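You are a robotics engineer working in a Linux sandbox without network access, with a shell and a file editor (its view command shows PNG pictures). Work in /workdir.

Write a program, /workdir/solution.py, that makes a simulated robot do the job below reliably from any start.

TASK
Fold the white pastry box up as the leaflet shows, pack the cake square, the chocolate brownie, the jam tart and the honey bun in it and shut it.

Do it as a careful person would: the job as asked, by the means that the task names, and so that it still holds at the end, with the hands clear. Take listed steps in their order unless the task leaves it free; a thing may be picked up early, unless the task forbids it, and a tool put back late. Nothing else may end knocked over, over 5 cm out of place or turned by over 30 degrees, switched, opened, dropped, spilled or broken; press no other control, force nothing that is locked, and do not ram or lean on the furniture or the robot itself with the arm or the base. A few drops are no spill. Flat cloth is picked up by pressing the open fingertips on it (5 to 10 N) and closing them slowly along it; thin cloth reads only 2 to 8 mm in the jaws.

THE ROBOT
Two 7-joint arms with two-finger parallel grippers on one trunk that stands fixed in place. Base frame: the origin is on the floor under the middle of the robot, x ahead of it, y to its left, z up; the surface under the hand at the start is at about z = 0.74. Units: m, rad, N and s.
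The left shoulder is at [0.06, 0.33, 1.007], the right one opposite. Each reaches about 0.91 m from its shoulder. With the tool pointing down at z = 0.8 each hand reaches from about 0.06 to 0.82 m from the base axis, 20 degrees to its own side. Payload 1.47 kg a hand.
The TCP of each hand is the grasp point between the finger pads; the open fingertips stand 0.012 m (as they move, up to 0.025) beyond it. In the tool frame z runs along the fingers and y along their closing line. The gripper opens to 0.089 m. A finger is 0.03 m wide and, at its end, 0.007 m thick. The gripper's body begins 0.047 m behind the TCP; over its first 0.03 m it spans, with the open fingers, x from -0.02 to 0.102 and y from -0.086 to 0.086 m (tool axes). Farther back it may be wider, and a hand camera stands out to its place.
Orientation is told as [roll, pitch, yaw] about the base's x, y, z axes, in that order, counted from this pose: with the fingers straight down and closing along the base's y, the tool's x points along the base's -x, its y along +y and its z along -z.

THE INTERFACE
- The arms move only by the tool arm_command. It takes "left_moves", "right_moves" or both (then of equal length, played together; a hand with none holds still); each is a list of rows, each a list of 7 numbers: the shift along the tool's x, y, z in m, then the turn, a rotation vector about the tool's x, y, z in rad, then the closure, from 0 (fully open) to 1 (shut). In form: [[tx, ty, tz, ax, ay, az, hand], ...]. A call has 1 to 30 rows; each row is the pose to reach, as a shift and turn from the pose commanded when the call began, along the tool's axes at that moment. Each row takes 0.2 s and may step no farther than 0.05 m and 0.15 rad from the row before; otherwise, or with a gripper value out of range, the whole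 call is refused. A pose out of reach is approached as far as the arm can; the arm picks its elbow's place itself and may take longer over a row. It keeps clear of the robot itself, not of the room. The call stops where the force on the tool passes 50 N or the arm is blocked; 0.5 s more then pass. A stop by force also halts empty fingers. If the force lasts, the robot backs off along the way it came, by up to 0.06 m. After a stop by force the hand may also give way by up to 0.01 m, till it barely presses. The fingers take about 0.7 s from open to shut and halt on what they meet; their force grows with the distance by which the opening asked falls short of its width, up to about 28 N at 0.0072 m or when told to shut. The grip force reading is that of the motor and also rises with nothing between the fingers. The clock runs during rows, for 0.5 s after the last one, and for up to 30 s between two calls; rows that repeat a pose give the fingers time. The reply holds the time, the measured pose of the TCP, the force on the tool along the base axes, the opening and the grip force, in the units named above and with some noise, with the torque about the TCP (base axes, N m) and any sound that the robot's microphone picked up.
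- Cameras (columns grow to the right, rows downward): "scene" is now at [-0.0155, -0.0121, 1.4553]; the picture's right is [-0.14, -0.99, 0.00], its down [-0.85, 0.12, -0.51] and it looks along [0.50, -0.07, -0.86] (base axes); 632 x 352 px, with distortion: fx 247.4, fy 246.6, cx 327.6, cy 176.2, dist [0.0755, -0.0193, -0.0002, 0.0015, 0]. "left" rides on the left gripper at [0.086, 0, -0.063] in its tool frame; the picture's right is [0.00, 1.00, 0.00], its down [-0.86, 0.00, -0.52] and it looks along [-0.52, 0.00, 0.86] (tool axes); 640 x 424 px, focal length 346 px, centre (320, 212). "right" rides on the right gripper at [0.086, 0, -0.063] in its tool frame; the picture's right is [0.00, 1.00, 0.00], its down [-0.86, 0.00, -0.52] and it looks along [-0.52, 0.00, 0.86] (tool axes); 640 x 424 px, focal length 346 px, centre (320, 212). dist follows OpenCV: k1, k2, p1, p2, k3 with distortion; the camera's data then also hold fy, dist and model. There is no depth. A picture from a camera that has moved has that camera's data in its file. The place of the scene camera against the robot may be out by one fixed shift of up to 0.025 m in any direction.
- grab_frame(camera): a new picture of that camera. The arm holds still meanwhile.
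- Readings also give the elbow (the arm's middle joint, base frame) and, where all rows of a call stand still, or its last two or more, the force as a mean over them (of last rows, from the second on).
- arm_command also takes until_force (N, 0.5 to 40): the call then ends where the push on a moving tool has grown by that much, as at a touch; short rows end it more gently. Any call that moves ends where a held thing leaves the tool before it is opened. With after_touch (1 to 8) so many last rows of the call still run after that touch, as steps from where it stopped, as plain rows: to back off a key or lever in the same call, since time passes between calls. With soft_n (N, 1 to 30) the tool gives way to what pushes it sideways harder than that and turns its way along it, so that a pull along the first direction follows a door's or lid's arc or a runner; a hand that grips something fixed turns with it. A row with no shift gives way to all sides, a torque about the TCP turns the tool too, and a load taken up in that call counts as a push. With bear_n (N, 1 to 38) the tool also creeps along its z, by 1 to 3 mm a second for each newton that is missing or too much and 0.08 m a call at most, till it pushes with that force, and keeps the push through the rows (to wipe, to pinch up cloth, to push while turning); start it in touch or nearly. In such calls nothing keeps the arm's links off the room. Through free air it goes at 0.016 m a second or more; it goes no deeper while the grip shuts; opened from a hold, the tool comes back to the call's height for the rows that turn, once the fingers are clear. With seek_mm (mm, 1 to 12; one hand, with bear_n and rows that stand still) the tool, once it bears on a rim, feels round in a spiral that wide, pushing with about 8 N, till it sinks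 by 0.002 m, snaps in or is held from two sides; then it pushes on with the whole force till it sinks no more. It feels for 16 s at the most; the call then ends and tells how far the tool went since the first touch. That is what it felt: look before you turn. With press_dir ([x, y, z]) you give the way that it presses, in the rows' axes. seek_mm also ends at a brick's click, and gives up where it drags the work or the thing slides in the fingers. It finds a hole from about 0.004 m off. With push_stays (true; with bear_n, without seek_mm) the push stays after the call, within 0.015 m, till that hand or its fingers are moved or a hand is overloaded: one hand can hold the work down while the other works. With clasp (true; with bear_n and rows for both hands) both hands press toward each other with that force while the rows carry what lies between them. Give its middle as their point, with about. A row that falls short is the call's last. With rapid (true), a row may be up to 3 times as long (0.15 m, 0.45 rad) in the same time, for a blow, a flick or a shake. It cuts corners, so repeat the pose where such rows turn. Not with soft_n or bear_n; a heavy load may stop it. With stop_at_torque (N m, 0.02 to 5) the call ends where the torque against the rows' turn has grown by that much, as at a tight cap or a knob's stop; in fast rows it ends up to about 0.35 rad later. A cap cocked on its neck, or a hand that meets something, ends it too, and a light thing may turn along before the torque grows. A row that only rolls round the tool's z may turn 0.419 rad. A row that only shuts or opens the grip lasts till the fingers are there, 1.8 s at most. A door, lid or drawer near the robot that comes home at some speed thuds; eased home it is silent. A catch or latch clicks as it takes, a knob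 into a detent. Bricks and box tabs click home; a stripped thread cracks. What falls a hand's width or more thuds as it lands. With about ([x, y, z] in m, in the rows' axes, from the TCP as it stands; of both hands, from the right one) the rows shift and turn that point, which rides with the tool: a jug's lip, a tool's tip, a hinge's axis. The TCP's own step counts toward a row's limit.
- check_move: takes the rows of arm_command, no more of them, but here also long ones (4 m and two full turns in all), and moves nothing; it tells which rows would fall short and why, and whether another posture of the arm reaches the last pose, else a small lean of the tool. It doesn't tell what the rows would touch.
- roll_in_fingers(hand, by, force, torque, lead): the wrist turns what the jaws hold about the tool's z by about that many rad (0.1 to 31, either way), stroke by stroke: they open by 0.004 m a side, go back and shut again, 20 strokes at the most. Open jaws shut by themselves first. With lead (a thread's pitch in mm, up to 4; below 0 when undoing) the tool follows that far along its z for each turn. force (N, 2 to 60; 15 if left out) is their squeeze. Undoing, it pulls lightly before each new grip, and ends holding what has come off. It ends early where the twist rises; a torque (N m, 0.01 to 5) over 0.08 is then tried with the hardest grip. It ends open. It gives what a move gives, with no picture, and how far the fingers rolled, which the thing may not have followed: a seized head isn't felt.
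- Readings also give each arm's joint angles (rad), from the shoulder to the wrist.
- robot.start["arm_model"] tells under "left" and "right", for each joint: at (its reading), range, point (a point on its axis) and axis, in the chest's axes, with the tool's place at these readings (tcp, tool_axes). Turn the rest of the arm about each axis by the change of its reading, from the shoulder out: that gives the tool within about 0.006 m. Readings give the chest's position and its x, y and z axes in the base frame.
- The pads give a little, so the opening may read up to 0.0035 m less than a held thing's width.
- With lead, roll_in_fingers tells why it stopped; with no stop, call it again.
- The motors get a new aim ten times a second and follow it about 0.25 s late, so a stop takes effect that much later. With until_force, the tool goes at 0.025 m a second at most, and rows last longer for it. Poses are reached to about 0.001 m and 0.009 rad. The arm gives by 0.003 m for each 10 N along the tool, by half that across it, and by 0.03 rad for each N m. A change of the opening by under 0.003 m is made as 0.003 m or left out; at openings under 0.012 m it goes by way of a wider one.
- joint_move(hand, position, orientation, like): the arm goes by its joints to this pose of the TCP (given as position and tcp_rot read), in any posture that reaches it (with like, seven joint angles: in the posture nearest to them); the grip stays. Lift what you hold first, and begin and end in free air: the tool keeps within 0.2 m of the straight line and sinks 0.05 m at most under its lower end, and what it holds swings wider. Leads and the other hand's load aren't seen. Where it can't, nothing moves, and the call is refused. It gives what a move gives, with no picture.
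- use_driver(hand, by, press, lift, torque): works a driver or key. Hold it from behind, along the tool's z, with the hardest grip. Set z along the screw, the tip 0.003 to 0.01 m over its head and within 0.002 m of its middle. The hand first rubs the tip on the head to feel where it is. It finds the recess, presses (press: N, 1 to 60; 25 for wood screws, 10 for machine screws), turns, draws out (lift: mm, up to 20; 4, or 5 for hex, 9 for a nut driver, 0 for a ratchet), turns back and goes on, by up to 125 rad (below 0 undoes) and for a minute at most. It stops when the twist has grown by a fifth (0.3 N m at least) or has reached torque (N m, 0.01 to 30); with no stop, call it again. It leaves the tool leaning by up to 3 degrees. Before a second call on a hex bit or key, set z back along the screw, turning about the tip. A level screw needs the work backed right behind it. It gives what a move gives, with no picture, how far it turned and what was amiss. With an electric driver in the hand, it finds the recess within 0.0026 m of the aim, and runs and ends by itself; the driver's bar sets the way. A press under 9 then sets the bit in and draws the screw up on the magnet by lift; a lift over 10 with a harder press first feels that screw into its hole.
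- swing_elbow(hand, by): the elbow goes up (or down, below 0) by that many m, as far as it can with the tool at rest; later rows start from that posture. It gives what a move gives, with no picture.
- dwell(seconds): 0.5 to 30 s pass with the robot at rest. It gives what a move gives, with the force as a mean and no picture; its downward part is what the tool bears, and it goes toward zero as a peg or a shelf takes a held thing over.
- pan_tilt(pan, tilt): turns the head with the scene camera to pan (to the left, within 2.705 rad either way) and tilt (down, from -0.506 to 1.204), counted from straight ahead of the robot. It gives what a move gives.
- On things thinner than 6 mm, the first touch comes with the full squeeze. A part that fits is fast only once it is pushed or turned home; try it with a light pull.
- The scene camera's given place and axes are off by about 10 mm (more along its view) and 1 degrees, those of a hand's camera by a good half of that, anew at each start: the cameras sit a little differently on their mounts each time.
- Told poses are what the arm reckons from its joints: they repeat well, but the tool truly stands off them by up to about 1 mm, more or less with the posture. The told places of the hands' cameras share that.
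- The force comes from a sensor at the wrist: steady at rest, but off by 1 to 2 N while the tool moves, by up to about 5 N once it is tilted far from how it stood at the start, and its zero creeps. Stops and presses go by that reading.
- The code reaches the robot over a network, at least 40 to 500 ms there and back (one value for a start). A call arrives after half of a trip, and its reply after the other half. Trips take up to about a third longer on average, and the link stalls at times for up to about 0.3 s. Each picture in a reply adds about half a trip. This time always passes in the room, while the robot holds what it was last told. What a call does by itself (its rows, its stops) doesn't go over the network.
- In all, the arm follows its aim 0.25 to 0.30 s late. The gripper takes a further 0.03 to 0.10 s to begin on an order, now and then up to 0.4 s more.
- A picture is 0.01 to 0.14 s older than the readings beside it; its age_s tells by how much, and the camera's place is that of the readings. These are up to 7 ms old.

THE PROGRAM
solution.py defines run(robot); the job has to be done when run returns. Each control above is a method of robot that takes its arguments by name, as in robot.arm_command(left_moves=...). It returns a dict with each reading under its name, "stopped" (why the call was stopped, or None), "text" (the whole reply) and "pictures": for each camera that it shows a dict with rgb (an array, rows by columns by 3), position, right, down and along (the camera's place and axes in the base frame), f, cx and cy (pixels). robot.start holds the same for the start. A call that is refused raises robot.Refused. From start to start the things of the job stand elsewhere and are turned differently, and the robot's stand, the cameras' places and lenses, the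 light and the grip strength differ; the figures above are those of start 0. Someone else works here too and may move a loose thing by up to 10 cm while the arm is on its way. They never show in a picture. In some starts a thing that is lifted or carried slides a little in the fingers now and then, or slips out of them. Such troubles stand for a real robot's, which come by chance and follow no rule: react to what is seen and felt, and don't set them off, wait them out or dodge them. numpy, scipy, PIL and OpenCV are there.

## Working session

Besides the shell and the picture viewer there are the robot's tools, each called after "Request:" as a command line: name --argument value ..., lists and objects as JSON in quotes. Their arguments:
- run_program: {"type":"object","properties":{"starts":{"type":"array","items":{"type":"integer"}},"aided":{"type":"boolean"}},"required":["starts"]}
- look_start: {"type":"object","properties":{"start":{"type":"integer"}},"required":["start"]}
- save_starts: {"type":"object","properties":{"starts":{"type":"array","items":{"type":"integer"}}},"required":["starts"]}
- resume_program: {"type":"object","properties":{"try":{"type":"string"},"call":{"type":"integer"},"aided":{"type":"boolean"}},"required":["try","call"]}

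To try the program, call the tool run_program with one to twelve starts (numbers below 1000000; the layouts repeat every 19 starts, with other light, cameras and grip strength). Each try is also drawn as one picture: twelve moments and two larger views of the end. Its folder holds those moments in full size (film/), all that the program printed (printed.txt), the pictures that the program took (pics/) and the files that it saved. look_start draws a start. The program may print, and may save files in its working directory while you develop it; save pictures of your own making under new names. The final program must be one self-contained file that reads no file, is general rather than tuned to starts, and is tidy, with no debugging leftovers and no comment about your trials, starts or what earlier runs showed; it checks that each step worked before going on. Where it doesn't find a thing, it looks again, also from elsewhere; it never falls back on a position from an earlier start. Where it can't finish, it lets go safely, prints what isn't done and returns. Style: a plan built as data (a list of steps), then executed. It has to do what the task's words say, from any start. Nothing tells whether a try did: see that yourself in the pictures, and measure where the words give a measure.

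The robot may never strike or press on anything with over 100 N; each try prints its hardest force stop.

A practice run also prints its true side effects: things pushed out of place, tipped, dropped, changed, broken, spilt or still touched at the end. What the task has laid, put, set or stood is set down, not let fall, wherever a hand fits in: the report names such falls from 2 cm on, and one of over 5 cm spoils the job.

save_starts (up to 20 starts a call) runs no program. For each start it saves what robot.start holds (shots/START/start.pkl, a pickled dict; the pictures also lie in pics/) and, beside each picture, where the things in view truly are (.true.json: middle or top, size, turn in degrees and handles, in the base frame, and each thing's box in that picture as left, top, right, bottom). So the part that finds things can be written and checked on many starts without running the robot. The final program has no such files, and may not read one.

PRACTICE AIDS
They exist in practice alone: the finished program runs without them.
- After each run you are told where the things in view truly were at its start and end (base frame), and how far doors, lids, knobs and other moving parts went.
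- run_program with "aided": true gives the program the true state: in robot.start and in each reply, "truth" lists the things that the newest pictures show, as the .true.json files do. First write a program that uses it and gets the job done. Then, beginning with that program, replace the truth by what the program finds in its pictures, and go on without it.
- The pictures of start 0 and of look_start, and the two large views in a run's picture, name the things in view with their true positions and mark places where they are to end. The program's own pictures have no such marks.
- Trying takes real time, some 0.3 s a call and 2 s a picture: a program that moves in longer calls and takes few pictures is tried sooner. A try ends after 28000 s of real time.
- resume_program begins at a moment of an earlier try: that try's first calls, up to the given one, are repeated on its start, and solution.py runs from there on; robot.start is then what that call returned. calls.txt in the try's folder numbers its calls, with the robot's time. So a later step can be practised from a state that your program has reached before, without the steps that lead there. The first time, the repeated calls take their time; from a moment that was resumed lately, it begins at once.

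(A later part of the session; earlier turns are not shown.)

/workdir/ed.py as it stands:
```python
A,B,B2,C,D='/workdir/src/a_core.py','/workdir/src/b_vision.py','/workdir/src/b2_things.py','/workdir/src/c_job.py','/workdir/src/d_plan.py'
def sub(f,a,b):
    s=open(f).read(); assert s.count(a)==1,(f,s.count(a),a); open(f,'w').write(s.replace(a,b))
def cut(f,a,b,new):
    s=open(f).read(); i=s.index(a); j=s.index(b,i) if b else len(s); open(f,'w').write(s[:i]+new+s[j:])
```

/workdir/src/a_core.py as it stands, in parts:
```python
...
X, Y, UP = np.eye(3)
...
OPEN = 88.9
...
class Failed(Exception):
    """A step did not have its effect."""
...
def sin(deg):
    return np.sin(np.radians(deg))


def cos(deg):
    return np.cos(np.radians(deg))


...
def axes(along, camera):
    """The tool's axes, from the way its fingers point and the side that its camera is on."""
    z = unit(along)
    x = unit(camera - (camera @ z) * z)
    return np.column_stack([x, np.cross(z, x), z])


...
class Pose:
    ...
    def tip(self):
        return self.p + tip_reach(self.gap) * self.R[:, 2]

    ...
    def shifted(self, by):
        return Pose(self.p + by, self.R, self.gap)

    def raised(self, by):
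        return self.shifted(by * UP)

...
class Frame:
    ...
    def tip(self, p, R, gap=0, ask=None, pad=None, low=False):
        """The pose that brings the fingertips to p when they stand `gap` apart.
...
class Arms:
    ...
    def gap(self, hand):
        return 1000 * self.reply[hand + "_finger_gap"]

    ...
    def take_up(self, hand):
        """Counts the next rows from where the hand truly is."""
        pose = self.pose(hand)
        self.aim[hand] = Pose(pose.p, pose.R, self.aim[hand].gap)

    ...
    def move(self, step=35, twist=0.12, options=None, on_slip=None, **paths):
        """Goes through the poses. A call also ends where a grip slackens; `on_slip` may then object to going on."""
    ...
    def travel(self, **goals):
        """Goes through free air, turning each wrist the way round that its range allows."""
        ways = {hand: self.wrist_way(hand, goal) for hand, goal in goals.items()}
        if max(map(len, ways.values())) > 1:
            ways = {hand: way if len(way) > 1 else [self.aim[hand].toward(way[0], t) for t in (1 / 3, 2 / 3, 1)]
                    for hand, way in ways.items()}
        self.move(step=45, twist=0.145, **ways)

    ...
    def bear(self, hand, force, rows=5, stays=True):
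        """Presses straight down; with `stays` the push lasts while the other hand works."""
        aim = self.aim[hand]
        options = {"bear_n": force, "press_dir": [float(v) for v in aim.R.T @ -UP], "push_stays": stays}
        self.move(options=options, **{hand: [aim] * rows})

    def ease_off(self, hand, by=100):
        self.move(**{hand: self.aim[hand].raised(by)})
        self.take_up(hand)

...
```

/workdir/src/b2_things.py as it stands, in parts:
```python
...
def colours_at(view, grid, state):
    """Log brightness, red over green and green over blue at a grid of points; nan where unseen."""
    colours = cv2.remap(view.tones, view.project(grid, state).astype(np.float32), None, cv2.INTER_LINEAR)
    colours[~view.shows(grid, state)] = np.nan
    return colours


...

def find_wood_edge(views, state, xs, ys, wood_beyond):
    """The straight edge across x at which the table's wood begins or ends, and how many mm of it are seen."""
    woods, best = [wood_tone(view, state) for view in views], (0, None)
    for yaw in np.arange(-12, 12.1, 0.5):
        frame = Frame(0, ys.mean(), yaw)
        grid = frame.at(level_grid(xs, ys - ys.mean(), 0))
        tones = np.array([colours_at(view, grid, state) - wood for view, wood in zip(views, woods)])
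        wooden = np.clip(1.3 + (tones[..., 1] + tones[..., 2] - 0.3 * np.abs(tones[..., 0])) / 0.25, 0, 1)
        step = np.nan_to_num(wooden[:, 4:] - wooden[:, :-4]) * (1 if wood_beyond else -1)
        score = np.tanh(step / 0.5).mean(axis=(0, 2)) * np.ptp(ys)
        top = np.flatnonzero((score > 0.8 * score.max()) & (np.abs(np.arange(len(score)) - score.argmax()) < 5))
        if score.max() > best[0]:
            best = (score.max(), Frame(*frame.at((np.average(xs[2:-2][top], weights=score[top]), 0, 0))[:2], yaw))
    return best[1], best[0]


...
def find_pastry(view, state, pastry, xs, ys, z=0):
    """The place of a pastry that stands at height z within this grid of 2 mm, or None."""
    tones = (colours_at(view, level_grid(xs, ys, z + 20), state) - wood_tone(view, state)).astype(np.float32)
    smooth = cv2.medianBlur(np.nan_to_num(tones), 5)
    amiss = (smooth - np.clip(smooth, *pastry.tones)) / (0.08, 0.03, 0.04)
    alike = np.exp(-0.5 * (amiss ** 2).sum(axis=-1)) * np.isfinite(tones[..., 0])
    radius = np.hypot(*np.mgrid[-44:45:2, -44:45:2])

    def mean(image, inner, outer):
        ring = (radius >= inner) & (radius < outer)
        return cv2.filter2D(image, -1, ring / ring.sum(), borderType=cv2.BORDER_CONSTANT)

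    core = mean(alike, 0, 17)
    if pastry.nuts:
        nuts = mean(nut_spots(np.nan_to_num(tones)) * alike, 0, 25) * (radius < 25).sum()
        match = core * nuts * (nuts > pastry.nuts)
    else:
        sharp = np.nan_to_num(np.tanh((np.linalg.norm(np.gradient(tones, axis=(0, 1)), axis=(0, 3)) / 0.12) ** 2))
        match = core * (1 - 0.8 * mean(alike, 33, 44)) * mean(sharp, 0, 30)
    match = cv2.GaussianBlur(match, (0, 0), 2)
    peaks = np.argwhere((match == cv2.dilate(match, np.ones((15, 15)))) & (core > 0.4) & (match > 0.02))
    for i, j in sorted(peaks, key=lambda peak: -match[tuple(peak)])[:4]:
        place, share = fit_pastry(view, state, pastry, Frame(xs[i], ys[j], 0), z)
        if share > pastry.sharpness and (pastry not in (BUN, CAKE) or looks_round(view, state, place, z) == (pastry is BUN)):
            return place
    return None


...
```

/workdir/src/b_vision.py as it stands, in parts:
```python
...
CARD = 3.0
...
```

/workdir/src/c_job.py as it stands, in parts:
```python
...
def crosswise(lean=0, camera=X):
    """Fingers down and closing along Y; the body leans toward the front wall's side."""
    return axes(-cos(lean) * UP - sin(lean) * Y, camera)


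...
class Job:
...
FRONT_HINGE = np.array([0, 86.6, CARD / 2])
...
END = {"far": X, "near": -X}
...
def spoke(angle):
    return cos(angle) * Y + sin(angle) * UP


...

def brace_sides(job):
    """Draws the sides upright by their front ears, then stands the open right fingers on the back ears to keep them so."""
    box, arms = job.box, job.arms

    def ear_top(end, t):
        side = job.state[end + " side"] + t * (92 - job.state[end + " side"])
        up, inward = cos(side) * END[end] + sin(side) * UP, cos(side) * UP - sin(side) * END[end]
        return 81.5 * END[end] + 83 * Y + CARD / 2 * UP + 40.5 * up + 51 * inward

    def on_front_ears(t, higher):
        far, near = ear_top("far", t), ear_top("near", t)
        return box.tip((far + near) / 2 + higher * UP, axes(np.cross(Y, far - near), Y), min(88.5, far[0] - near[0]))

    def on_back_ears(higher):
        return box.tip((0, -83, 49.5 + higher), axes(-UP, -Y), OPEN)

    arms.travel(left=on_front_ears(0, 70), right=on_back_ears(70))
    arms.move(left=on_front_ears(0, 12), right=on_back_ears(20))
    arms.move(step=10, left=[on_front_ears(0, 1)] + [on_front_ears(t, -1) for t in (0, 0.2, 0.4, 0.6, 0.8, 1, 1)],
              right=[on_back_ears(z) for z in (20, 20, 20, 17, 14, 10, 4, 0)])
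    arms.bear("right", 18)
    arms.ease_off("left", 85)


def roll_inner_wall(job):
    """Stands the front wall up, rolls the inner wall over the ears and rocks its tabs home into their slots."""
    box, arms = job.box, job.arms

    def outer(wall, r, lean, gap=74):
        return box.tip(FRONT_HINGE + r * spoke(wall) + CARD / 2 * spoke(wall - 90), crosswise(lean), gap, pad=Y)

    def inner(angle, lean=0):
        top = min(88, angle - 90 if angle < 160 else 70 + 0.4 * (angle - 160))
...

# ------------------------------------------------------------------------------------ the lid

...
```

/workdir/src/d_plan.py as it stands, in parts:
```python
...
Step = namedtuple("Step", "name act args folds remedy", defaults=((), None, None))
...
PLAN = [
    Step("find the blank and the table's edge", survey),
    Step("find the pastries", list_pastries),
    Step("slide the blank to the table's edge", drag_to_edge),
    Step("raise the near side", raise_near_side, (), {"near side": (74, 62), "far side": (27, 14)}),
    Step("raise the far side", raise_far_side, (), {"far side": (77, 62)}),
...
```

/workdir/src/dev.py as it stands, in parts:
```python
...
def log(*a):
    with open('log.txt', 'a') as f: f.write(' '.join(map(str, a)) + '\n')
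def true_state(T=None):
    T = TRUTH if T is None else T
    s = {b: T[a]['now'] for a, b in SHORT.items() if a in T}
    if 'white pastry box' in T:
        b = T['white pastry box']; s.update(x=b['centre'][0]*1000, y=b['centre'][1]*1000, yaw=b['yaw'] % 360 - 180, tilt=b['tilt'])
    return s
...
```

Request:
resume_program --try "068_start1" --call 135 --aided true

```text
start 1: the program ran to its end; ended at 324 s after 5 calls; force stops 0; side effects: bake box front is still touched; bake box inner is still touched; bake box right back ear is still touched; bake box left back ear is still touched; picture: runs/069_start1/film.png
truly, at the start (base frame, m): white pastry box middle [0.439, -0.166, 0.741], turned 164.0 degrees; cake square middle [0.362, 0.241, 0.752], turned 145.0 degrees; white pastry box inside top [0.439, -0.167, 0.743], turned 164.0 degrees; chocolate brownie middle [0.438, 0.163, 0.751], turned -160.0 degrees; jam tart middle [0.544, 0.113, 0.75], turned -88.0 degrees; honey bun middle [0.319, 0.035, 0.752], turned 121.0 degrees; white pastry box front wall middle [0.47, -0.059, 0.741], turned to -0.0 degrees (shut 90.0, open 0.0); white pastry box wall top middle [0.478, -0.032, 0.741], turned to -0.0 degrees (shut 90.0, open 0.0); white pastry box inner wall middle [0.486, -0.006, 0.741], turned to 0.0 degrees (shut 90.0, open 0.0); white pastry box right front ear middle [0.369, -0.028, 0.741], turned to -0.0 degrees (shut 90.0, open 0.0); white pastry box left front ear middle [0.572, -0.087, 0.741], turned to -0.0 degrees (shut 90.0, open 0.0); white pastry box right side middle [0.337, -0.136, 0.741], turned to 0.0 degrees (shut 90.0, open 0.0); white pastry box left side middle [0.541, -0.195, 0.741], turned to 0.0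 degrees (shut 90.0, open 0.0); white pastry box back wall middle [0.408, -0.272, 0.741], turned to -0.0 degrees (shut 90.0, open 0.0); white pastry box right back ear middle [0.307, -0.243, 0.741], turned to 0.0 degrees (shut 90.0, open 0.0); white pastry box left back ear middle [0.51, -0.301, 0.741], turned to 0.0 degrees (shut 90.0, open 0.0)
truly, at the end (base frame, m): white pastry box middle [0.383, -0.185, 0.741], turned 178.0 degrees; cake square middle [0.362, 0.241, 0.752], turned 145.0 degrees; white pastry box inside top [0.383, -0.187, 0.743], turned 178.0 degrees; chocolate brownie middle [0.438, 0.163, 0.751], turned -160.0 degrees; honey bun middle [0.319, 0.035, 0.752], turned 121.0 degrees; white pastry box inner wall middle [0.387, -0.105, 0.769], turned to 110.0 degrees (shut 90.0, open 0.0); white pastry box wall top middle [0.387, -0.102, 0.792], turned to 70.1 degrees (shut 90.0, open 0.0); white pastry box front wall middle [0.387, -0.098, 0.766], turned to 90.0 degrees (shut 90.0, open 0.0); white pastry box right front ear middle [0.335, -0.099, 0.765], turned to 89.6 degrees (shut 90.0, open 0.0); white pastry box left front ear middle [0.438, -0.104, 0.765], turned to 89.6 degrees (shut 90.0, open 0.0); white pastry box left back ear middle [0.434, -0.265, 0.765], turned to 100.5 degrees (shut 90.0, open 0.0); white pastry box right back ear middle [0.327, -0.263, 0.765], turned to 95.5 degrees (shut 90.0, open 0.0); white pastry box back wall middle [0.379, -0.296, 0.743], turned to 3.8 degrees (shut 90.0, open 0.0); white pastry box right side middle [0.303, -0.182, 0.766], turned to 91.8 degrees (shut 90.0, open 0.0); white pastry box left side middle [0.464, -0.188, 0.766], turned to 91.8 degrees (shut 90.0, open 0.0); white pastry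 box lid middle [0.374, -0.402, 0.748], turned to -1.7 degrees (shut 90.0, open 0.0)
truly, parts that move: white pastry box front wall turns from 90 (shut) to 0 (open) degrees: -0 at the start, -0 to 90.6 on the way, 90 at the end; white pastry box wall top turns from 90 (shut) to 0 (open) degrees: -0 at the start, -0 to 91.8 on the way, 70.1 at the end; white pastry box inner wall turns from 90 (shut) to 0 (open) degrees: 0 at the start, 0 to 111.5 on the way, 110 at the end; white pastry box right front ear turns from 90 (shut) to 0 (open) degrees: -0 at the start, -0 to 92.8 on the way, 89.6 at the end; white pastry box left front ear turns from 90 (shut) to 0 (open) degrees: -0 at the start, -0 to 92.8 on the way, 89.6 at the end; white pastry box right side turns from 90 (shut) to 0 (open) degrees: 0 at the start, 0 to 92 on the way, 91.8 at the end; white pastry box left side turns from 90 (shut) to 0 (open) degrees: 0 at the start, 0 to 92 on the way, 91.8 at the end; white pastry box back wall turns from 90 (shut) to 0 (open) degrees: -0 at the start, -0 to 3.9 on the way, 3.8 at the end
```

```bash
cd /workdir && W=170 ./lg 069 11 | sed 's/stops so far[^|]*//' | head -44
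```

```text
== 11 exp after call 120 t=313.3
   121 exp:5 L[0,82,14]F[-1,0,0]g9/28 iw=110 d[2,-2]+0 
   122 exp:7 L[0,82,14]F[-4,4,11]g9/28  d[2,-2]+0 
   123 exp:7 L[0,81,14]F[-7,8,19]g9/28  d[2,-3]+0 
   124 exp:7 L[0,81,14]F[-10,11,28]g9/28  d[2,-3]+0 
   125 exp:7 L[0,81,14]F[-13,14,36]g9/28  d[2,-3]+0 
== end 125 fs=92 ns=92 ffe=90 nfe=90 fbe=100 nbe=96 fw=90 wt=70 iw=110 bw=4 x=383 y=-185 yaw=-2
```

```bash
cd /workdir && cat > src/x_exp.py <<'E'

BOTH = True
def exp(job):
    box, arms = job.box, job.arms
    def rock(lean, y, z=17, ask=0, gap=16):
        return box.tip((0, y, z), crosswise(lean), gap, ask)
    arms.aim['left'] = rock(0, 76, 15, 26); arms.take_up('right')
    arms.move(step=20, left=[rock(0, 83, 11, 20, 10)] + [rock(0, 83, 11, 0, 10)] * 3)
    arms.move(step=4, right=box.tip((0, -83, 58), axes(-UP, -Y), OPEN))
    arms.move(step=20, left=[rock(-8, 83, 11, 0, 10)] * 2)
    arms.move(step=20, left=[rock(lean, 83, 11, 0, 10) for lean in (0, 4, -8, -8)])
    log(true_state())
PLAN[11] = Step('exp', exp)
E
./mk dev from=068_start1:11 to=11 cheat=0 exp=x_exp.py
```

```text
resume 068_start1 call 120
```

Request:
resume_program --try "068_start1" --call 135 --aided true

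```text
start 1: the program ran to its end; ended at 320 s after 4 calls; force stops 0; side effects: bake box front is still touched; bake box inner is still touched; picture: runs/070_start1/film.png
truly, at the start (base frame, m): white pastry box middle [0.439, -0.166, 0.741], turned 164.0 degrees; cake square middle [0.362, 0.241, 0.752], turned 145.0 degrees; white pastry box inside top [0.439, -0.167, 0.743], turned 164.0 degrees; chocolate brownie middle [0.438, 0.163, 0.751], turned -160.0 degrees; jam tart middle [0.544, 0.113, 0.75], turned -88.0 degrees; honey bun middle [0.319, 0.035, 0.752], turned 121.0 degrees; white pastry box front wall middle [0.47, -0.059, 0.741], turned to -0.0 degrees (shut 90.0, open 0.0); white pastry box wall top middle [0.478, -0.032, 0.741], turned to -0.0 degrees (shut 90.0, open 0.0); white pastry box inner wall middle [0.486, -0.006, 0.741], turned to 0.0 degrees (shut 90.0, open 0.0); white pastry box right front ear middle [0.369, -0.028, 0.741], turned to -0.0 degrees (shut 90.0, open 0.0); white pastry box left front ear middle [0.572, -0.087, 0.741], turned to -0.0 degrees (shut 90.0, open 0.0); white pastry box right side middle [0.337, -0.136, 0.741], turned to 0.0 degrees (shut 90.0, open 0.0); white pastry box left side middle [0.541, -0.195, 0.741], turned to 0.0 degrees (shut 90.0, open 0.0); white pastry box back wall middle [0.408, -0.272, 0.741], turned to -0.0 degrees (shut 90.0, open 0.0); white pastry box right back ear middle [0.307, -0.243, 0.741], turned to 0.0 degrees (shut 90.0, open 0.0); white pastry box left back ear middle [0.51, -0.301, 0.741], turned to 0.0 degrees (shut 90.0, open 0.0)
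truly, at the end (base frame, m): white pastry box middle [0.385, -0.187, 0.743], turned 178.0 degrees; white pastry box inside top [0.384, -0.188, 0.744], turned 178.0 degrees; chocolate brownie middle [0.438, 0.163, 0.751], turned -160.0 degrees; honey bun middle [0.319, 0.035, 0.752], turned 121.0 degrees; white pastry box inner wall middle [0.388, -0.107, 0.77], turned to 102.7 degrees (shut 90.0, open 0.0); white pastry box front wall middle [0.388, -0.101, 0.768], turned to 90.5 degrees (shut 90.0, open 0.0); white pastry box wall top middle [0.388, -0.105, 0.793], turned to 77.7 degrees (shut 90.0, open 0.0); white pastry box left front ear middle [0.439, -0.106, 0.768], turned to 90.0 degrees (shut 90.0, open 0.0); white pastry box right back ear middle [0.328, -0.267, 0.766], turned to 92.1 degrees (shut 90.0, open 0.0); white pastry box back wall middle [0.38, -0.298, 0.742], turned to 2.7 degrees (shut 90.0, open 0.0); white pastry box left back ear middle [0.435, -0.269, 0.765], turned to 96.3 degrees (shut 90.0, open 0.0); white pastry box right side middle [0.304, -0.184, 0.767], turned to 91.1 degrees (shut 90.0, open 0.0); white pastry box left side middle [0.465, -0.19, 0.767], turned to 91.2 degrees (shut 90.0, open 0.0); white pastry box lid middle [0.376, -0.404, 0.743], turned to -2.0 degrees (shut 90.0, open 0.0); white pastry box right lid wing middle [0.28, -0.403, 0.743], turned to 0.0 degrees (shut 90.0, open 0.0); white pastry box left lid wing middle [0.472, -0.41, 0.744], turned to 1.3 degrees (shut 90.0, open 0.0)
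truly, parts that move: white pastry box front wall turns from 90 (shut) to 0 (open) degrees: -0 at the start, -0 to 90.5 on the way, 90.5 at the end; white pastry box wall top turns from 90 (shut) to 0 (open) degrees: -0 at the start, -0 to 77.7 on the way, 77.7 at the end; white pastry box inner wall turns from 90 (shut) to 0 (open) degrees: 0 at the start, 0 to 110.4 on the way, 102.7 at the end; white pastry box right front ear turns from 90 (shut) to 0 (open) degrees: -0 at the start, -0 to -0 on the way, -0 at the end; white pastry box left front ear turns from 90 (shut) to 0 (open) degrees: -0 at the start, -0 to 90 on the way, 90 at the end; white pastry box right side turns from 90 (shut) to 0 (open) degrees: 0 at the start, 0 to 91.9 on the way, 91.1 at the end; white pastry box left side turns from 90 (shut) to 0 (open) degrees: 0 at the start, 0 to 91.9 on the way, 91.2 at the end; white pastry box back wall turns from 90 (shut) to 0 (open) degrees: -0 at the start, -0 to 3.8 on the way, 2.7 at the end
```

```bash
cd /workdir && W=400 ./lg 070 11 | sed 's/stops so far[^|]*//' | head -44
```

```text
== 11 exp after call 120 t=313.3
   121 exp:5 L[0,82,14]F[0,-2,3]g9/28 R[3,-82,47]F[-2,-1,17]g89/0.5 iw=110 d[2,-2]+0 
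   122 exp:6 L[0,82,14]F[-1,-1,4]g9/28 R[-3,-84,51]F[0,0,0]g89/0 fbe=97 nbe=93 d[2,-2]+0 
   123 exp:7 L[2,81,16]F[-1,0,6]g12/28 R[-3,-84,51]F[0,0,0]g89/0 wt=75 iw=105 d[3,-4]+0 
   124 exp:8 L[2,80,15]F[0,1,7]g12/28 R[-3,-84,51]F[0,0,0]g89/0 wt=78 iw=103 d[3,-5]+0 
{'far side': 91.2, 'near side': 91.1, 'far front ear': 90.0, 'far back ear': 96.3, 'near back ear': 92.1, 'front wall': 90.5, 'wall top': 77.6, 'inner wall': 102.8, 'back wall': 2.8, 'lid': -2.0, 'far wing': 1.3, 'near wing': 0.0, 'x': 384.0, 'y': -187.0, 'yaw': -2.0, 'tilt': 1}
== end 124 fs=91 ns=91 ffe=90 fbe=96 nbe=92 fw=90 wt=78 iw=103 bw=3 x=384 y=-187 yaw=-2
```

```bash
cd /workdir; W=170 ./lg 068 11 | sed -E 's/stops so far[^|]*//; s/ R\[[^ ]*//; s/roll_inner_w//' | sed -n 44,72p;  W=170 ./lg 068 11 | grep true
```

```text
   165 brace_sides:16 L[0,83,121]F[-1,0,0]g77/0  d[0,-1]+0 
   166 brace_sides:17 L[0,83,63]F[0,-1,0]g77/0  d[0,-1]+0 
   167 brace_sides:18 L[1,79,51]F[-5,2,16]g60/7 fs=90 ns=90 ffe=104 nfe=104 fw=58 iw=75 d[4,4]+0 
   168 brace_sides:20 L[1,79,51]F[-4,1,15]g60/6 ns=92 ffe=106 nfe=100 d[4,4]+0 
   169 brace_sides:21 L[0,83,105]F[0,-1,0]g58/0 fs=92 ffe=99 fw=51 iw=71 d[4,4]+0 | stopped in row 3 (l
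   170 brace_sides:21 L[0,83,124]F[-1,0,0]g58/0  d[4,4]+0 
   171 :17 L[0,110,138]F[-2,-1,-1]g73/0  d[4,4]+0 
   172 :18 L[0,95,58]F[-2,-1,-1]g73/0  d[4,4]+0 
   173 :19 L[1,72,76]F[-3,7,2]g74/2.9 fw=91 d[5,4]-1 
   174 :20 L[1,69,26]F[0,-1,2]g36/1.2 fbe=102 nbe=98 wt=54 iw=80 d[6,-2]+0 
   175 :22 L[1,81,17]F[-4,12,9]g10/28 ffe=90 nfe=90 wt=66 iw=114 d[6,-3]+0 
   176 :32 L[1,78,19]F[1,0,5]g14/28 wt=54 iw=117 d[6,-3]+0 
   177 :32 L[1,82,18]F[-1,7,5]g11/28 wt=62 d[6,-3]+0 
   178 :32 L[1,79,18]F[2,-3,3]g12/28 wt=57 d[6,-3]+0 
   179 :32 L[1,81,17]F[-1,3,7]g9/22 wt=62 d[6,-3]+0 
   180 :32 L[-1,76,15]F[-1,0,0]g26/0 iw=106 d[6,-3]+0 
   181 :32 L[0,81,11]F[0,-3,1]g9/28 wt=66 iw=114 d[6,-3]+0 
   182 :32 L[1,83,14]F[-3,4,6]g12/27  d[6,-3]+0 
   183 :32 L[1,83,14]F[-2,5,7]g12/28  d[6,-2]+0 
   184 :32 L[0,79,13]F[1,0,-8]g15/28 wt=57 d[6,-2]+0 
   185 :32 L[2,80,21]F[-1,9,4]g10/28 fbe=107 nbe=104 wt=60 iw=120 tilt=3 d[7,-4]+0 
   186 :32 L[0,79,15]F[0,-3,-8]g13/28 fbe=103 nbe=102 wt=56 iw=118 tilt=1 d[6,-3]+1 
   187 :32 L[1,82,14]F[1,3,-2]g9/28 fbe=100 nbe=99 wt=60 d[8,-1]+1 
   188 :32 L[0,75,16]F[-1,-1,1]g26/0.5 fw=88 iw=96 d[8,-1]+1 
   189 :32 L[0,82,11]F[1,-4,0]g9/28 fw=90 wt=64 iw=116 d[8,-1]+1 
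   190 :32 L[2,82,15]F[0,3,6]g11/28  d[9,-1]+0 
   191 :32 L[2,84,14]F[-1,5,7]g12/28 fbe=99 d[9,-1]+1 
   192 :32 L[0,80,11]F[2,-2,-7]g15/28 fbe=97 wt=58 d[9,0]+1 
   193 :32 L[2,82,18]F[1,7,4]g10/28 fbe=100 nbe=100 wt=60 iw=119 tilt=2 d[10,-1]+1 
  true fs=80 ns=80 ffe=90 nfe=89 fbe=97 nbe=93 fw=50 wt=46 iw=66 x=383 y=-184 yaw=-2 | err ffe=14.1 nfe=14.8 fw=6.0 iw=-65.3
  true ns=79 ffe=89 nfe=90 fbe=97 nbe=93 fw=50 wt=46 iw=66 bw=4 x=396 y=-185 yaw=-1 | err ffe=14.7 nfe=14.2 fw=5.3 iw=-64.9
  true fs=80 ns=80 ffe=90 nfe=89 fbe=98 nbe=93 fw=50 wt=46 iw=66 x=402 y=-186 yaw=-1 | err ffe=13.9 nfe=14.9 fw=6.4 wt=-3.4 iw=-66.3
  true fs=80 ns=80 ffe=90 nfe=89 fbe=98 nbe=93 fw=51 wt=46 iw=66 x=407 y=-188 yaw=-1 | err ffe=14.0 nfe=15.0 fw=7.5 wt=-4.2 iw=-66.9
```

```bash
cd /workdir && cat > e_.py <<'E'
from ed import *
cut(C,'def brace_sides(job):','# ------------------------------------------------------------------------------------ the lid','''def on_back_ears(box, higher):
    return box.tip((0, -83, 49.5 + higher), axes(-UP, -Y), OPEN)


def brace_sides(job):
    """Draws the sides upright by their front ears, then stands the open right fingers on the back ears to keep them so."""
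    box, arms = job.box, job.arms

    def ear_top(end, t):
        side = job.state[end + " side"] + t * (92 - job.state[end + " side"])
        up, inward = cos(side) * END[end] + sin(side) * UP, cos(side) * UP - sin(side) * END[end]
        return 81.5 * END[end] + 83 * Y + CARD / 2 * UP + 40.5 * up + 51 * inward

    def on_front_ears(t, higher):
        far, near = ear_top("far", t), ear_top("near", t)
        return box.tip((far + near) / 2 + higher * UP, axes(np.cross(Y, far - near), Y), min(88.5, far[0] - near[0]))

    arms.travel(left=on_front_ears(0, 70), right=on_back_ears(box, 70))
    arms.move(left=on_front_ears(0, 12), right=on_back_ears(box, 20))
    arms.move(step=10, left=[on_front_ears(0, 1)] + [on_front_ears(t, -1) for t in (0, 0.2, 0.4, 0.6, 0.8, 1, 1)],
              right=[on_back_ears(box, z) for z in (20, 20, 20, 17, 14, 10, 4, 0)])
    arms.bear("right", 16)
    arms.ease_off("left", 85)


def seat_tabs(job):
    """Rocks the pinched walls till they lie together, then leans inward, which shears the tabs down into their slots."""
    box, arms, clicks = job.box, job.arms, job.arms.clicks

    def rock(lean, y, z=17, ask=0, gap=16):
        return box.tip((0, y, z), crosswise(lean), gap, ask)

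    arms.move(step=20, left=[rock(0, 75)] * 2)
    for attempt in range(4):
        if attempt:
            arms.move(step=4, right=on_back_ears(box, 0))
            arms.bear("right", 16)
        for path in ([rock(6, 76), rock(12, 77), rock(12, 77)],
                     [rock(0, 79), rock(-6, 79), rock(-6, 79)],
                     [rock(0, 80), rock(8, 80), rock(8, 80)],
                     [rock(0, 81), rock(-6, 81), rock(0, 81), rock(6, 81), rock(0, 81, 14), rock(0, 81, 14)]):
            if arms.gap("left") > 11:
                arms.move(step=20, left=path)
        arms.move(step=20, left=[rock(0, 76, 15, 26)] * 3)
        arms.move(step=20, left=[rock(0, 83, 11, 20, 10)] + [rock(0, 83, 11, 0, 10)] * 3)
        arms.move(step=4, right=on_back_ears(box, 20))
        for _ in range(2):
            arms.move(step=20, left=[rock(lean, 83, 11, 0, 10) for lean in (4, -12, -12, 0, 0)])
            if arms.clicks >= clicks + 2:
                arms.move(step=30, left=[rock(0, 83, 11, 26, 10)] * 3 + [rock(0, 83, 75, 26, 10)] + [rock(0, 82, 75, 0, 10)] * 3
                          + [rock(0, 82, 60, 0, 10)])
                return
    raise Failed("the tabs do not click home")


def roll_inner_wall(job):
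    """Stands the front wall up, rolls the inner wall over the ears and presses it home."""
    box, arms = job.box, job.arms

    def outer(wall, r, lean, gap=74):
        return box.tip(FRONT_HINGE + r * spoke(wall) + CARD / 2 * spoke(wall - 90), crosswise(lean), gap, pad=Y)

    def inner(angle, lean=0):
        top = min(88, angle - 90 if angle < 160 else 70 + 0.4 * (angle - 160))
        p = FRONT_HINGE + 49.2 * UP + 6.6 * spoke(90 + top) + 39 * spoke(angle) + CARD / 2 * spoke(angle - 90)
        return box.tip(p, crosswise(lean), (87 - p[1]) / cos(lean), pad=-Y)

    ready = outer(job.state["front wall"] - 13, 50, 40)
    brace_sides(job)
    arms.travel(left=ready.shifted(box.R @ (0, 15, 80)))
    arms.move(left=[ready.shifted(box.R @ (0, 15, 0)), ready])
    arms.move(step=20, left=[outer(55, 46, 42), outer(65, 45, 45), outer(78, 44, 52)] + [outer(93, 43, 60)] * 2)
    arms.move(step=20, left=[outer(93, 43, 60, 58), inner(141, 48), inner(170, 22), inner(195), inner(210)] + [inner(225)] * 2)
    if arms.gap("left") > 45:
        raise Failed("the inner wall does not roll over")
    arms.move(step=20, left=[inner(235), inner(243)])
    seat_tabs(job)
    job.state.update({"wall top": 89.0, "inner wall": 90.0})
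    arms.bear("left", 25, rows=8, stays=False)
    arms.move(left=arms.aim["left"].raised(80), right=arms.aim["right"].raised(60))


''')
E
python3 e_.py; echo 'BOTH = True' > src/x_exp.py; ./mk dev from=068_start1:11 to=12 cheat=0 exp=x_exp.py
```

```text
resume 068_start1 call 120
```

Request:
resume_program --try "066_start1" --call 120 --aided true

```text
start 1: the program ran to its end; ended at 369 s after 35 calls; force stops 0; side effects: none; picture: runs/071_start1/film.png
truly, at the start (base frame, m): white pastry box middle [0.439, -0.166, 0.741], turned 164.0 degrees; cake square middle [0.362, 0.241, 0.752], turned 145.0 degrees; white pastry box inside top [0.439, -0.167, 0.743], turned 164.0 degrees; chocolate brownie middle [0.438, 0.163, 0.751], turned -160.0 degrees; jam tart middle [0.544, 0.113, 0.75], turned -88.0 degrees; honey bun middle [0.319, 0.035, 0.752], turned 121.0 degrees; white pastry box front wall middle [0.47, -0.059, 0.741], turned to -0.0 degrees (shut 90.0, open 0.0); white pastry box wall top middle [0.478, -0.032, 0.741], turned to -0.0 degrees (shut 90.0, open 0.0); white pastry box inner wall middle [0.486, -0.006, 0.741], turned to 0.0 degrees (shut 90.0, open 0.0); white pastry box right front ear middle [0.369, -0.028, 0.741], turned to -0.0 degrees (shut 90.0, open 0.0); white pastry box left front ear middle [0.572, -0.087, 0.741], turned to -0.0 degrees (shut 90.0, open 0.0); white pastry box right side middle [0.337, -0.136, 0.741], turned to 0.0 degrees (shut 90.0, open 0.0); white pastry box left side middle [0.541, -0.195, 0.741], turned to 0.0 degrees (shut 90.0, open 0.0); white pastry box back wall middle [0.408, -0.272, 0.741], turned to -0.0 degrees (shut 90.0, open 0.0); white pastry box right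 back ear middle [0.307, -0.243, 0.741], turned to 0.0 degrees (shut 90.0, open 0.0); white pastry box left back ear middle [0.51, -0.301, 0.741], turned to 0.0 degrees (shut 90.0, open 0.0)
truly, at the end (base frame, m): white pastry box middle [0.382, -0.182, 0.741], turned 177.0 degrees; cake square middle [0.362, 0.241, 0.752], turned 145.0 degrees; white pastry box inside top [0.382, -0.184, 0.743], turned 177.0 degrees; chocolate brownie middle [0.438, 0.163, 0.751], turned -160.0 degrees; jam tart middle [0.544, 0.113, 0.75], turned -88.0 degrees; honey bun middle [0.319, 0.035, 0.752], turned 121.0 degrees; white pastry box wall top middle [0.386, -0.099, 0.79], turned to 92.3 degrees (shut 90.0, open 0.0); white pastry box front wall middle [0.386, -0.096, 0.766], turned to 89.4 degrees (shut 90.0, open 0.0); white pastry box inner wall middle [0.386, -0.103, 0.766], turned to 86.9 degrees (shut 90.0, open 0.0); white pastry box right side middle [0.301, -0.179, 0.766], turned to 91.0 degrees (shut 90.0, open 0.0); white pastry box left side middle [0.463, -0.186, 0.766], turned to 90.3 degrees (shut 90.0, open 0.0); white pastry box lid flap middle [0.369, -0.471, 0.855], turned to 0.4 degrees (shut 90.0, open 0.0); white pastry box lid middle [0.373, -0.382, 0.806], turned to -1.1 degrees (shut 90.0, open 0.0); white pastry box left back ear middle [0.432, -0.265, 0.766], turned to 96.3 degrees (shut 90.0, open 0.0); white pastry box right back ear middle [0.325, -0.262, 0.766], turned to 91.3 degrees (shut 90.0, open 0.0); white pastry box left lid wing middle [0.468, -0.39, 0.808], turned to 1.3 degrees (shut 90.0, open 0.0)
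truly, parts that move: white pastry box front wall turns from 90 (shut) to 0 (open) degrees: -0 at the start, -0 to 90.6 on the way, 89.4 at the end; white pastry box wall top turns from 90 (shut) to 0 (open) degrees: -0 at the start, -0 to 98 on the way, 92.3 at the end; white pastry box inner wall turns from 90 (shut) to 0 (open) degrees: 0 at the start, 0 to 110.4 on the way, 86.9 at the end; white pastry box right front ear turns from 90 (shut) to 0 (open) degrees: -0 at the start, -0 to 92.3 on the way, 89.6 at the end; white pastry box left front ear turns from 90 (shut) to 0 (open) degrees: -0 at the start, -0 to 92.7 on the way, 89.6 at the end; white pastry box right side turns from 90 (shut) to 0 (open) degrees: 0 at the start, 0 to 92 on the way, 91 at the end; white pastry box left side turns from 90 (shut) to 0 (open) degrees: 0 at the start, 0 to 92 on the way, 90.3 at the end; white pastry box back wall turns from 90 (shut) to 0 (open) degrees: -0 at the start, -0 to 91.8 on the way, 30.1 at the end
```

```bash
cd /workdir && W=170 ./lg 071 11 | sed -E 's/stops so far[^|]*//; s/roll_inner_w//' | head -44; ./lg 071
```

```text
== 11 roll the inner wall over the ears after call 120 t=276.8
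   121 brace_sides:13 L[-2,82,125]F[0,-1,0]g89/0 R[0,-83,120]F[0,0,0]g89/0 fs=77 d[-1,-1]+0 
   122 brace_sides:14 L[-2,83,66]F[0,0,0]g89/0 R[-1,-83,69]F[0,0,0]g89/0  d[-1,-1]+0 
   123 brace_sides:15 L[2,81,43]F[1,0,6]g58/0 R[0,-83,49]F[0,0,0]g89/0 fs=92 ns=92 d[-1,-1]+0 
   124 brace_sides:17 L[2,81,43]F[1,0,6]g58/0.8 R[1,-83,47]F[-4,-1,15]g89/0.9  d[-1,-1]+0 
   125 brace_sides:18 L[0,83,124]F[0,0,0]g58/0 R[1,-83,47]F[-3,-1,15]g89/0.8  d[0,-1]+0 
   126 :14 L[0,115,132]F[-1,-1,0]g72/0 R[1,-82,47]F[-4,-1,15]g89/1.2  d[0,-1]+0 
   127 :15 L[0,100,51]F[-1,-1,0]g72/0 R[1,-82,47]F[-3,-1,15]g89/1.0  d[0,-1]+0 
   128 :16 L[0,68,76]F[-2,2,1]g73/1.3 R[2,-82,47]F[-3,-1,16]g89/1.0 fw=91 d[0,-1]+0 
   129 :17 L[2,68,27]F[1,-1,0]g36/1.8 R[2,-83,47]F[-3,-2,17]g89/0 wt=89 iw=42 d[1,-2]-1 | stopped in row 14 (left hand): 
   130 :17 L[2,69,27]F[1,-1,4]g36/2.1 R[2,-83,47]F[-3,-2,17]g89/0.5  d[1,-2]-1 
   131 :20 L[1,73,21]F[0,0,7]g26/2.8 R[2,-83,47]F[-2,-2,16]g89/0.8 wt=98 iw=50 d[1,-2]+0 
   132 seat_tabs:7 L[1,76,19]F[0,1,6]g22/27 R[2,-83,47]F[-3,-2,16]g89/0.6 wt=96 iw=62 d[1,-2]+0 
   133 seat_tabs:17 L[1,77,21]F[-1,2,8]g19/20 R[2,-83,47]F[-2,-2,16]g89/0.7 ffe=90 nfe=90 wt=93 iw=67 d[1,-2]+0 
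   134 seat_tabs:17 L[2,77,23]F[-1,3,10]g20/22 R[2,-82,47]F[-2,-1,16]g89/0.7 fw=90 wt=87 iw=73 d[1,-2]+0 
   135 seat_tabs:17 L[2,79,22]F[-1,2,10]g15/27 R[2,-82,47]F[-2,-1,16]g89/0.5 fw=89 wt=78 iw=90 d[1,-2]+0 
   136 seat_tabs:17 L[2,81,22]F[-2,5,15]g10/26 R[2,-82,47]F[-2,-1,15]g89/0 wt=70 iw=108 d[1,-2]+0 
   137 seat_tabs:18 L[0,76,15]F[0,0,0]g26/0 R[2,-82,47]F[-2,-1,16]g89/0.7  d[2,-2]+0 
   138 seat_tabs:19 L[0,82,11]F[0,-3,0]g9/28 R[3,-82,47]F[-2,0,16]g89/1.2 iw=110 d[2,-1]+0 
   139 seat_tabs:20 L[1,83,11]F[0,-1,1]g9/28 R[-1,-83,63]F[0,0,0]g89/0 fbe=97 nbe=92 d[2,0]+0 
   140 seat_tabs:22 L[-1,83,11]F[0,0,-1]g9/27 R[-1,-83,63]F[0,0,0]g89/0 wt=80 iw=100 d[1,0]+0 heard: click, click | 
   141 seat_tabs:24 L[1,81,61]F[0,0,0]g0/20 R[-1,-83,63]F[0,0,0]g89/0  d[1,0]+0 
   142 :23 L[1,79,51]F[-8,6,25]g0/22 R[-1,-83,63]F[0,0,0]g89/0 wt=92 iw=87 d[1,-1]+0 
   143 :24 L[-1,82,116]F[0,0,0]g0/20 R[-2,-83,122]F[0,0,0]g89/0  d[1,1]+0 
   144 look_down:4 L[-4,85,179]F[-1,0,0]g89/0 R[14,-152,203]F[0,0,0]g89/0  d[1,1]+0 
  true fs=92 ns=92 ffe=90 nfe=90 fbe=97 nbe=92 fw=89 wt=92 iw=87 x=382 y=-181 yaw=-2 | err ffe=14.4 nfe=14.3 wt=-3.2 iw=3.1
== 11 roll the inner wall over the ears @ 120 t=276.8 true fs=92 ns=92 ffe=90 nfe=90 fbe=97 nbe=92 fw=89 wt=92 iw=87 x=382 y=-181 yaw=-2 | err ffe=14.4 nfe=14.3 wt=-3.2 iw=3.1
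12@147 true fs=90 ns=91 ffe=90 nfe=90 fbe=96 fw=89 wt=92 iw=87 x=382 y=-182 yaw=-3 | err ffe=14.4 nfe=14.9 wt=-3.2 iw=3.1
end 155 fs=90 ns=91 ffe=90 nfe=90 fbe=96 nbe=91 fw=89 wt=92 iw=87 bw=30 x=382 y=-182 yaw=-3
```

```bash
cd /workdir; cat ptest.py; cat > e_.py <<'E'
from ed import *
sub(B2,'''def find_wood_edge(''','''def wooden(tones):
    """From 0 to 1, how much colours, counted from the wood's own, are like wood rather than card or floor."""
    return np.clip(1.3 + (tones[..., 1] + tones[..., 2] - 0.3 * np.abs(tones[..., 0])) / 0.25, 0, 1)


def find_wood_edge(''')
sub(B2,'''        tones = np.array([colours_at(view, grid, state) - wood for view, wood in zip(views, woods)])
        wooden = np.clip(1.3 + (tones[..., 1] + tones[..., 2] - 0.3 * np.abs(tones[..., 0])) / 0.25, 0, 1)
        step = np.nan_to_num(wooden[:, 4:] - wooden[:, :-4]) * (1 if wood_beyond else -1)
''','''        share = np.array([wooden(colours_at(view, grid, state) - wood) for view, wood in zip(views, woods)])
        step = np.nan_to_num(share[:, 4:] - share[:, :-4]) * (1 if wood_beyond else -1)
''')
sub(B2,'''    match = cv2.GaussianBlur(match, (0, 0), 2)
''','''    if z == 0:
        match *= mean(np.nan_to_num(wooden(tones), nan=0.5), 33, 44) > 0.3
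    match = cv2.GaussianBlur(match, (0, 0), 2)
''')
E
(time OMP_NUM_THREADS=1 timeout 550 python3 ptest.py > /tmp/p0.txt) 2>&1 | grep real; tail -12 /tmp/p0.txt | cut -c1-200; python3 e_.py; ./mk dev cheat=0
```

```text
# ptest.py [names] : pastry detection on all saved views
from vt import *
from multiprocessing import Pool
def items():
    L=[]
    for o in pickle.load(open('v/pset.pkl','rb')):
        if o['tag'].startswith('held'): continue
        pic=dict(o['pic'],rgb=cv2.imdecode(o['pic']['rgb'],1))
        L.append((f"{o['run']}:{o['n']}:{o['tag']}",pic,[Pose(*h) for h in o['hands']],o['T'],o['st'] or {},o['box']))
    for s in sorted(map(int,os.listdir('shots'))):
        st,T=start(s)
        class R: start=st
        A=Arms(R)
        L.append((f'shot{s}',st['pictures']['left'],[A.pose(h) for h in HANDS],{p.name:(np.array(T[p.name]['centre'])*1000-TABLE,T[p.name]['yaw'],True) for p in PASTRIES if p.name in T},{},None))
    return L
WANT=[p for p in PASTRIES if len(sys.argv)<2 or any(a in p.name for a in sys.argv[1:])]
def one(it):
    name,pic,H,T,st,box=it; v=View('left',pic,H); out=[]
    for p in WANT:
        if p.name not in T: continue
        c,yaw,fresh=T[p.name]
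        if name.endswith('tray'): span=np.arange(-100,101,2); xs,ys,z=box['x']+span,box['y']+span,CARD
        else: xs,ys,z=np.arange(215,720,2),np.arange(-450,480,2),0
        seen=v.shows(Frame(c[0],c[1],yaw).at(p.corners*(1.1,1.1,1)),st).all() and xs[0]<c[0]<xs[-1] and ys[0]<c[1]<ys[-1]
        pl=find_pastry(v,st,p,xs,ys,z)
        e=None if pl is None else np.linalg.norm(pl.origin[:2]-c[:2])
        ey=0 if pl is None or not p.period else (pl.yaw-yaw-90+p.period/2)%p.period-p.period/2
        out.append((name,p.name,seen,e,ey,pl and pl.origin[:2].round(),c[:2].round()))
    return out
if __name__=='__main__':
    with Pool(os.cpu_count()) as P: R=sum(P.map(one,items()),[])
    for p in WANT:
        r=[x for x in R if x[1]==p.name]
        lim=lambda x:16 if x[0].startswith(('shot','052')) else 4; ok=[x for x in r if x[3] is not None and x[3]<lim(x)]; miss=[x for x in r if x[2] and x[3] is None]; false=[x for x in r if x[3] is not None and x[3]>=lim(x)]
        print(p.name,'ok',len(ok),'miss',len(miss),'false',len(false),'yawbad',[(x[0],round(x[4])) for x in ok if abs(x[4])>6])
        print('  miss',[x[0] for x in miss]); print('  false',[(x[0],'seen' if x[2] else '',x[5].tolist(),x[6].tolist()) for x in false][:14])
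real	1m52.928s
chocolate brownie ok 141 miss 1 false 23 yawbad [('shot12', -88), ('shot57', -90)]
  miss ['shot13']
  false [('054_start17:199:hovhoney bun', '', [420.0, 252.0], [422.0, 258.0]), ('054_start17:235:hovcake square', '', [426.0, 254.0], [422.0, 258.0]), ('058_start17:13:1', 'seen', [425.0, 254.0], [423
honey bun ok 103 miss 0 false 1 yawbad []
  miss []
  false [('054_start17:216:hovjam tart', 'seen', [366.0, 138.0], [369.0, 143.0])]
jam tart ok 294 miss 0 false 0 yawbad []
  miss []
  false []
cake square ok 223 miss 0 false 0 yawbad []
  miss []
  false []
```

```bash
cd /workdir && sed -i 's/lim=lambda x:16 if x\[0\].startswith((.shot.,.052.)) else 4/lim=lambda x:16/' ptest.py && OMP_NUM_THREADS=1 timeout 550 python3 ptest.py > /tmp/p1.txt; tail -12 /tmp/p1.txt | cut -c1-900
```

```text
chocolate brownie ok 144 miss 1 false 0 yawbad [('058_start17:13:1', -15), ('shot12', -88), ('shot57', -90)]
  miss ['shot13']
  false []
honey bun ok 104 miss 0 false 0 yawbad []
  miss []
  false []
jam tart ok 294 miss 0 false 0 yawbad []
  miss []
  false []
cake square ok 223 miss 0 false 0 yawbad []
  miss []
  false []
```

```bash
cd /workdir; OMP_NUM_THREADS=1 timeout 280 python3 sim.py 8 13 2>&1 | tail -6; ./mk dev cheat=0
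```

```text
## 8 edge 205 box 368,-248 work y -220 pack 388,-168 leaf 0.528 calls,rows [195, 1683]
   
## 13 edge 255 box 417,-251 work y -220 pack 420,-160 leaf 0.573 calls,rows [195, 1679]
   
```

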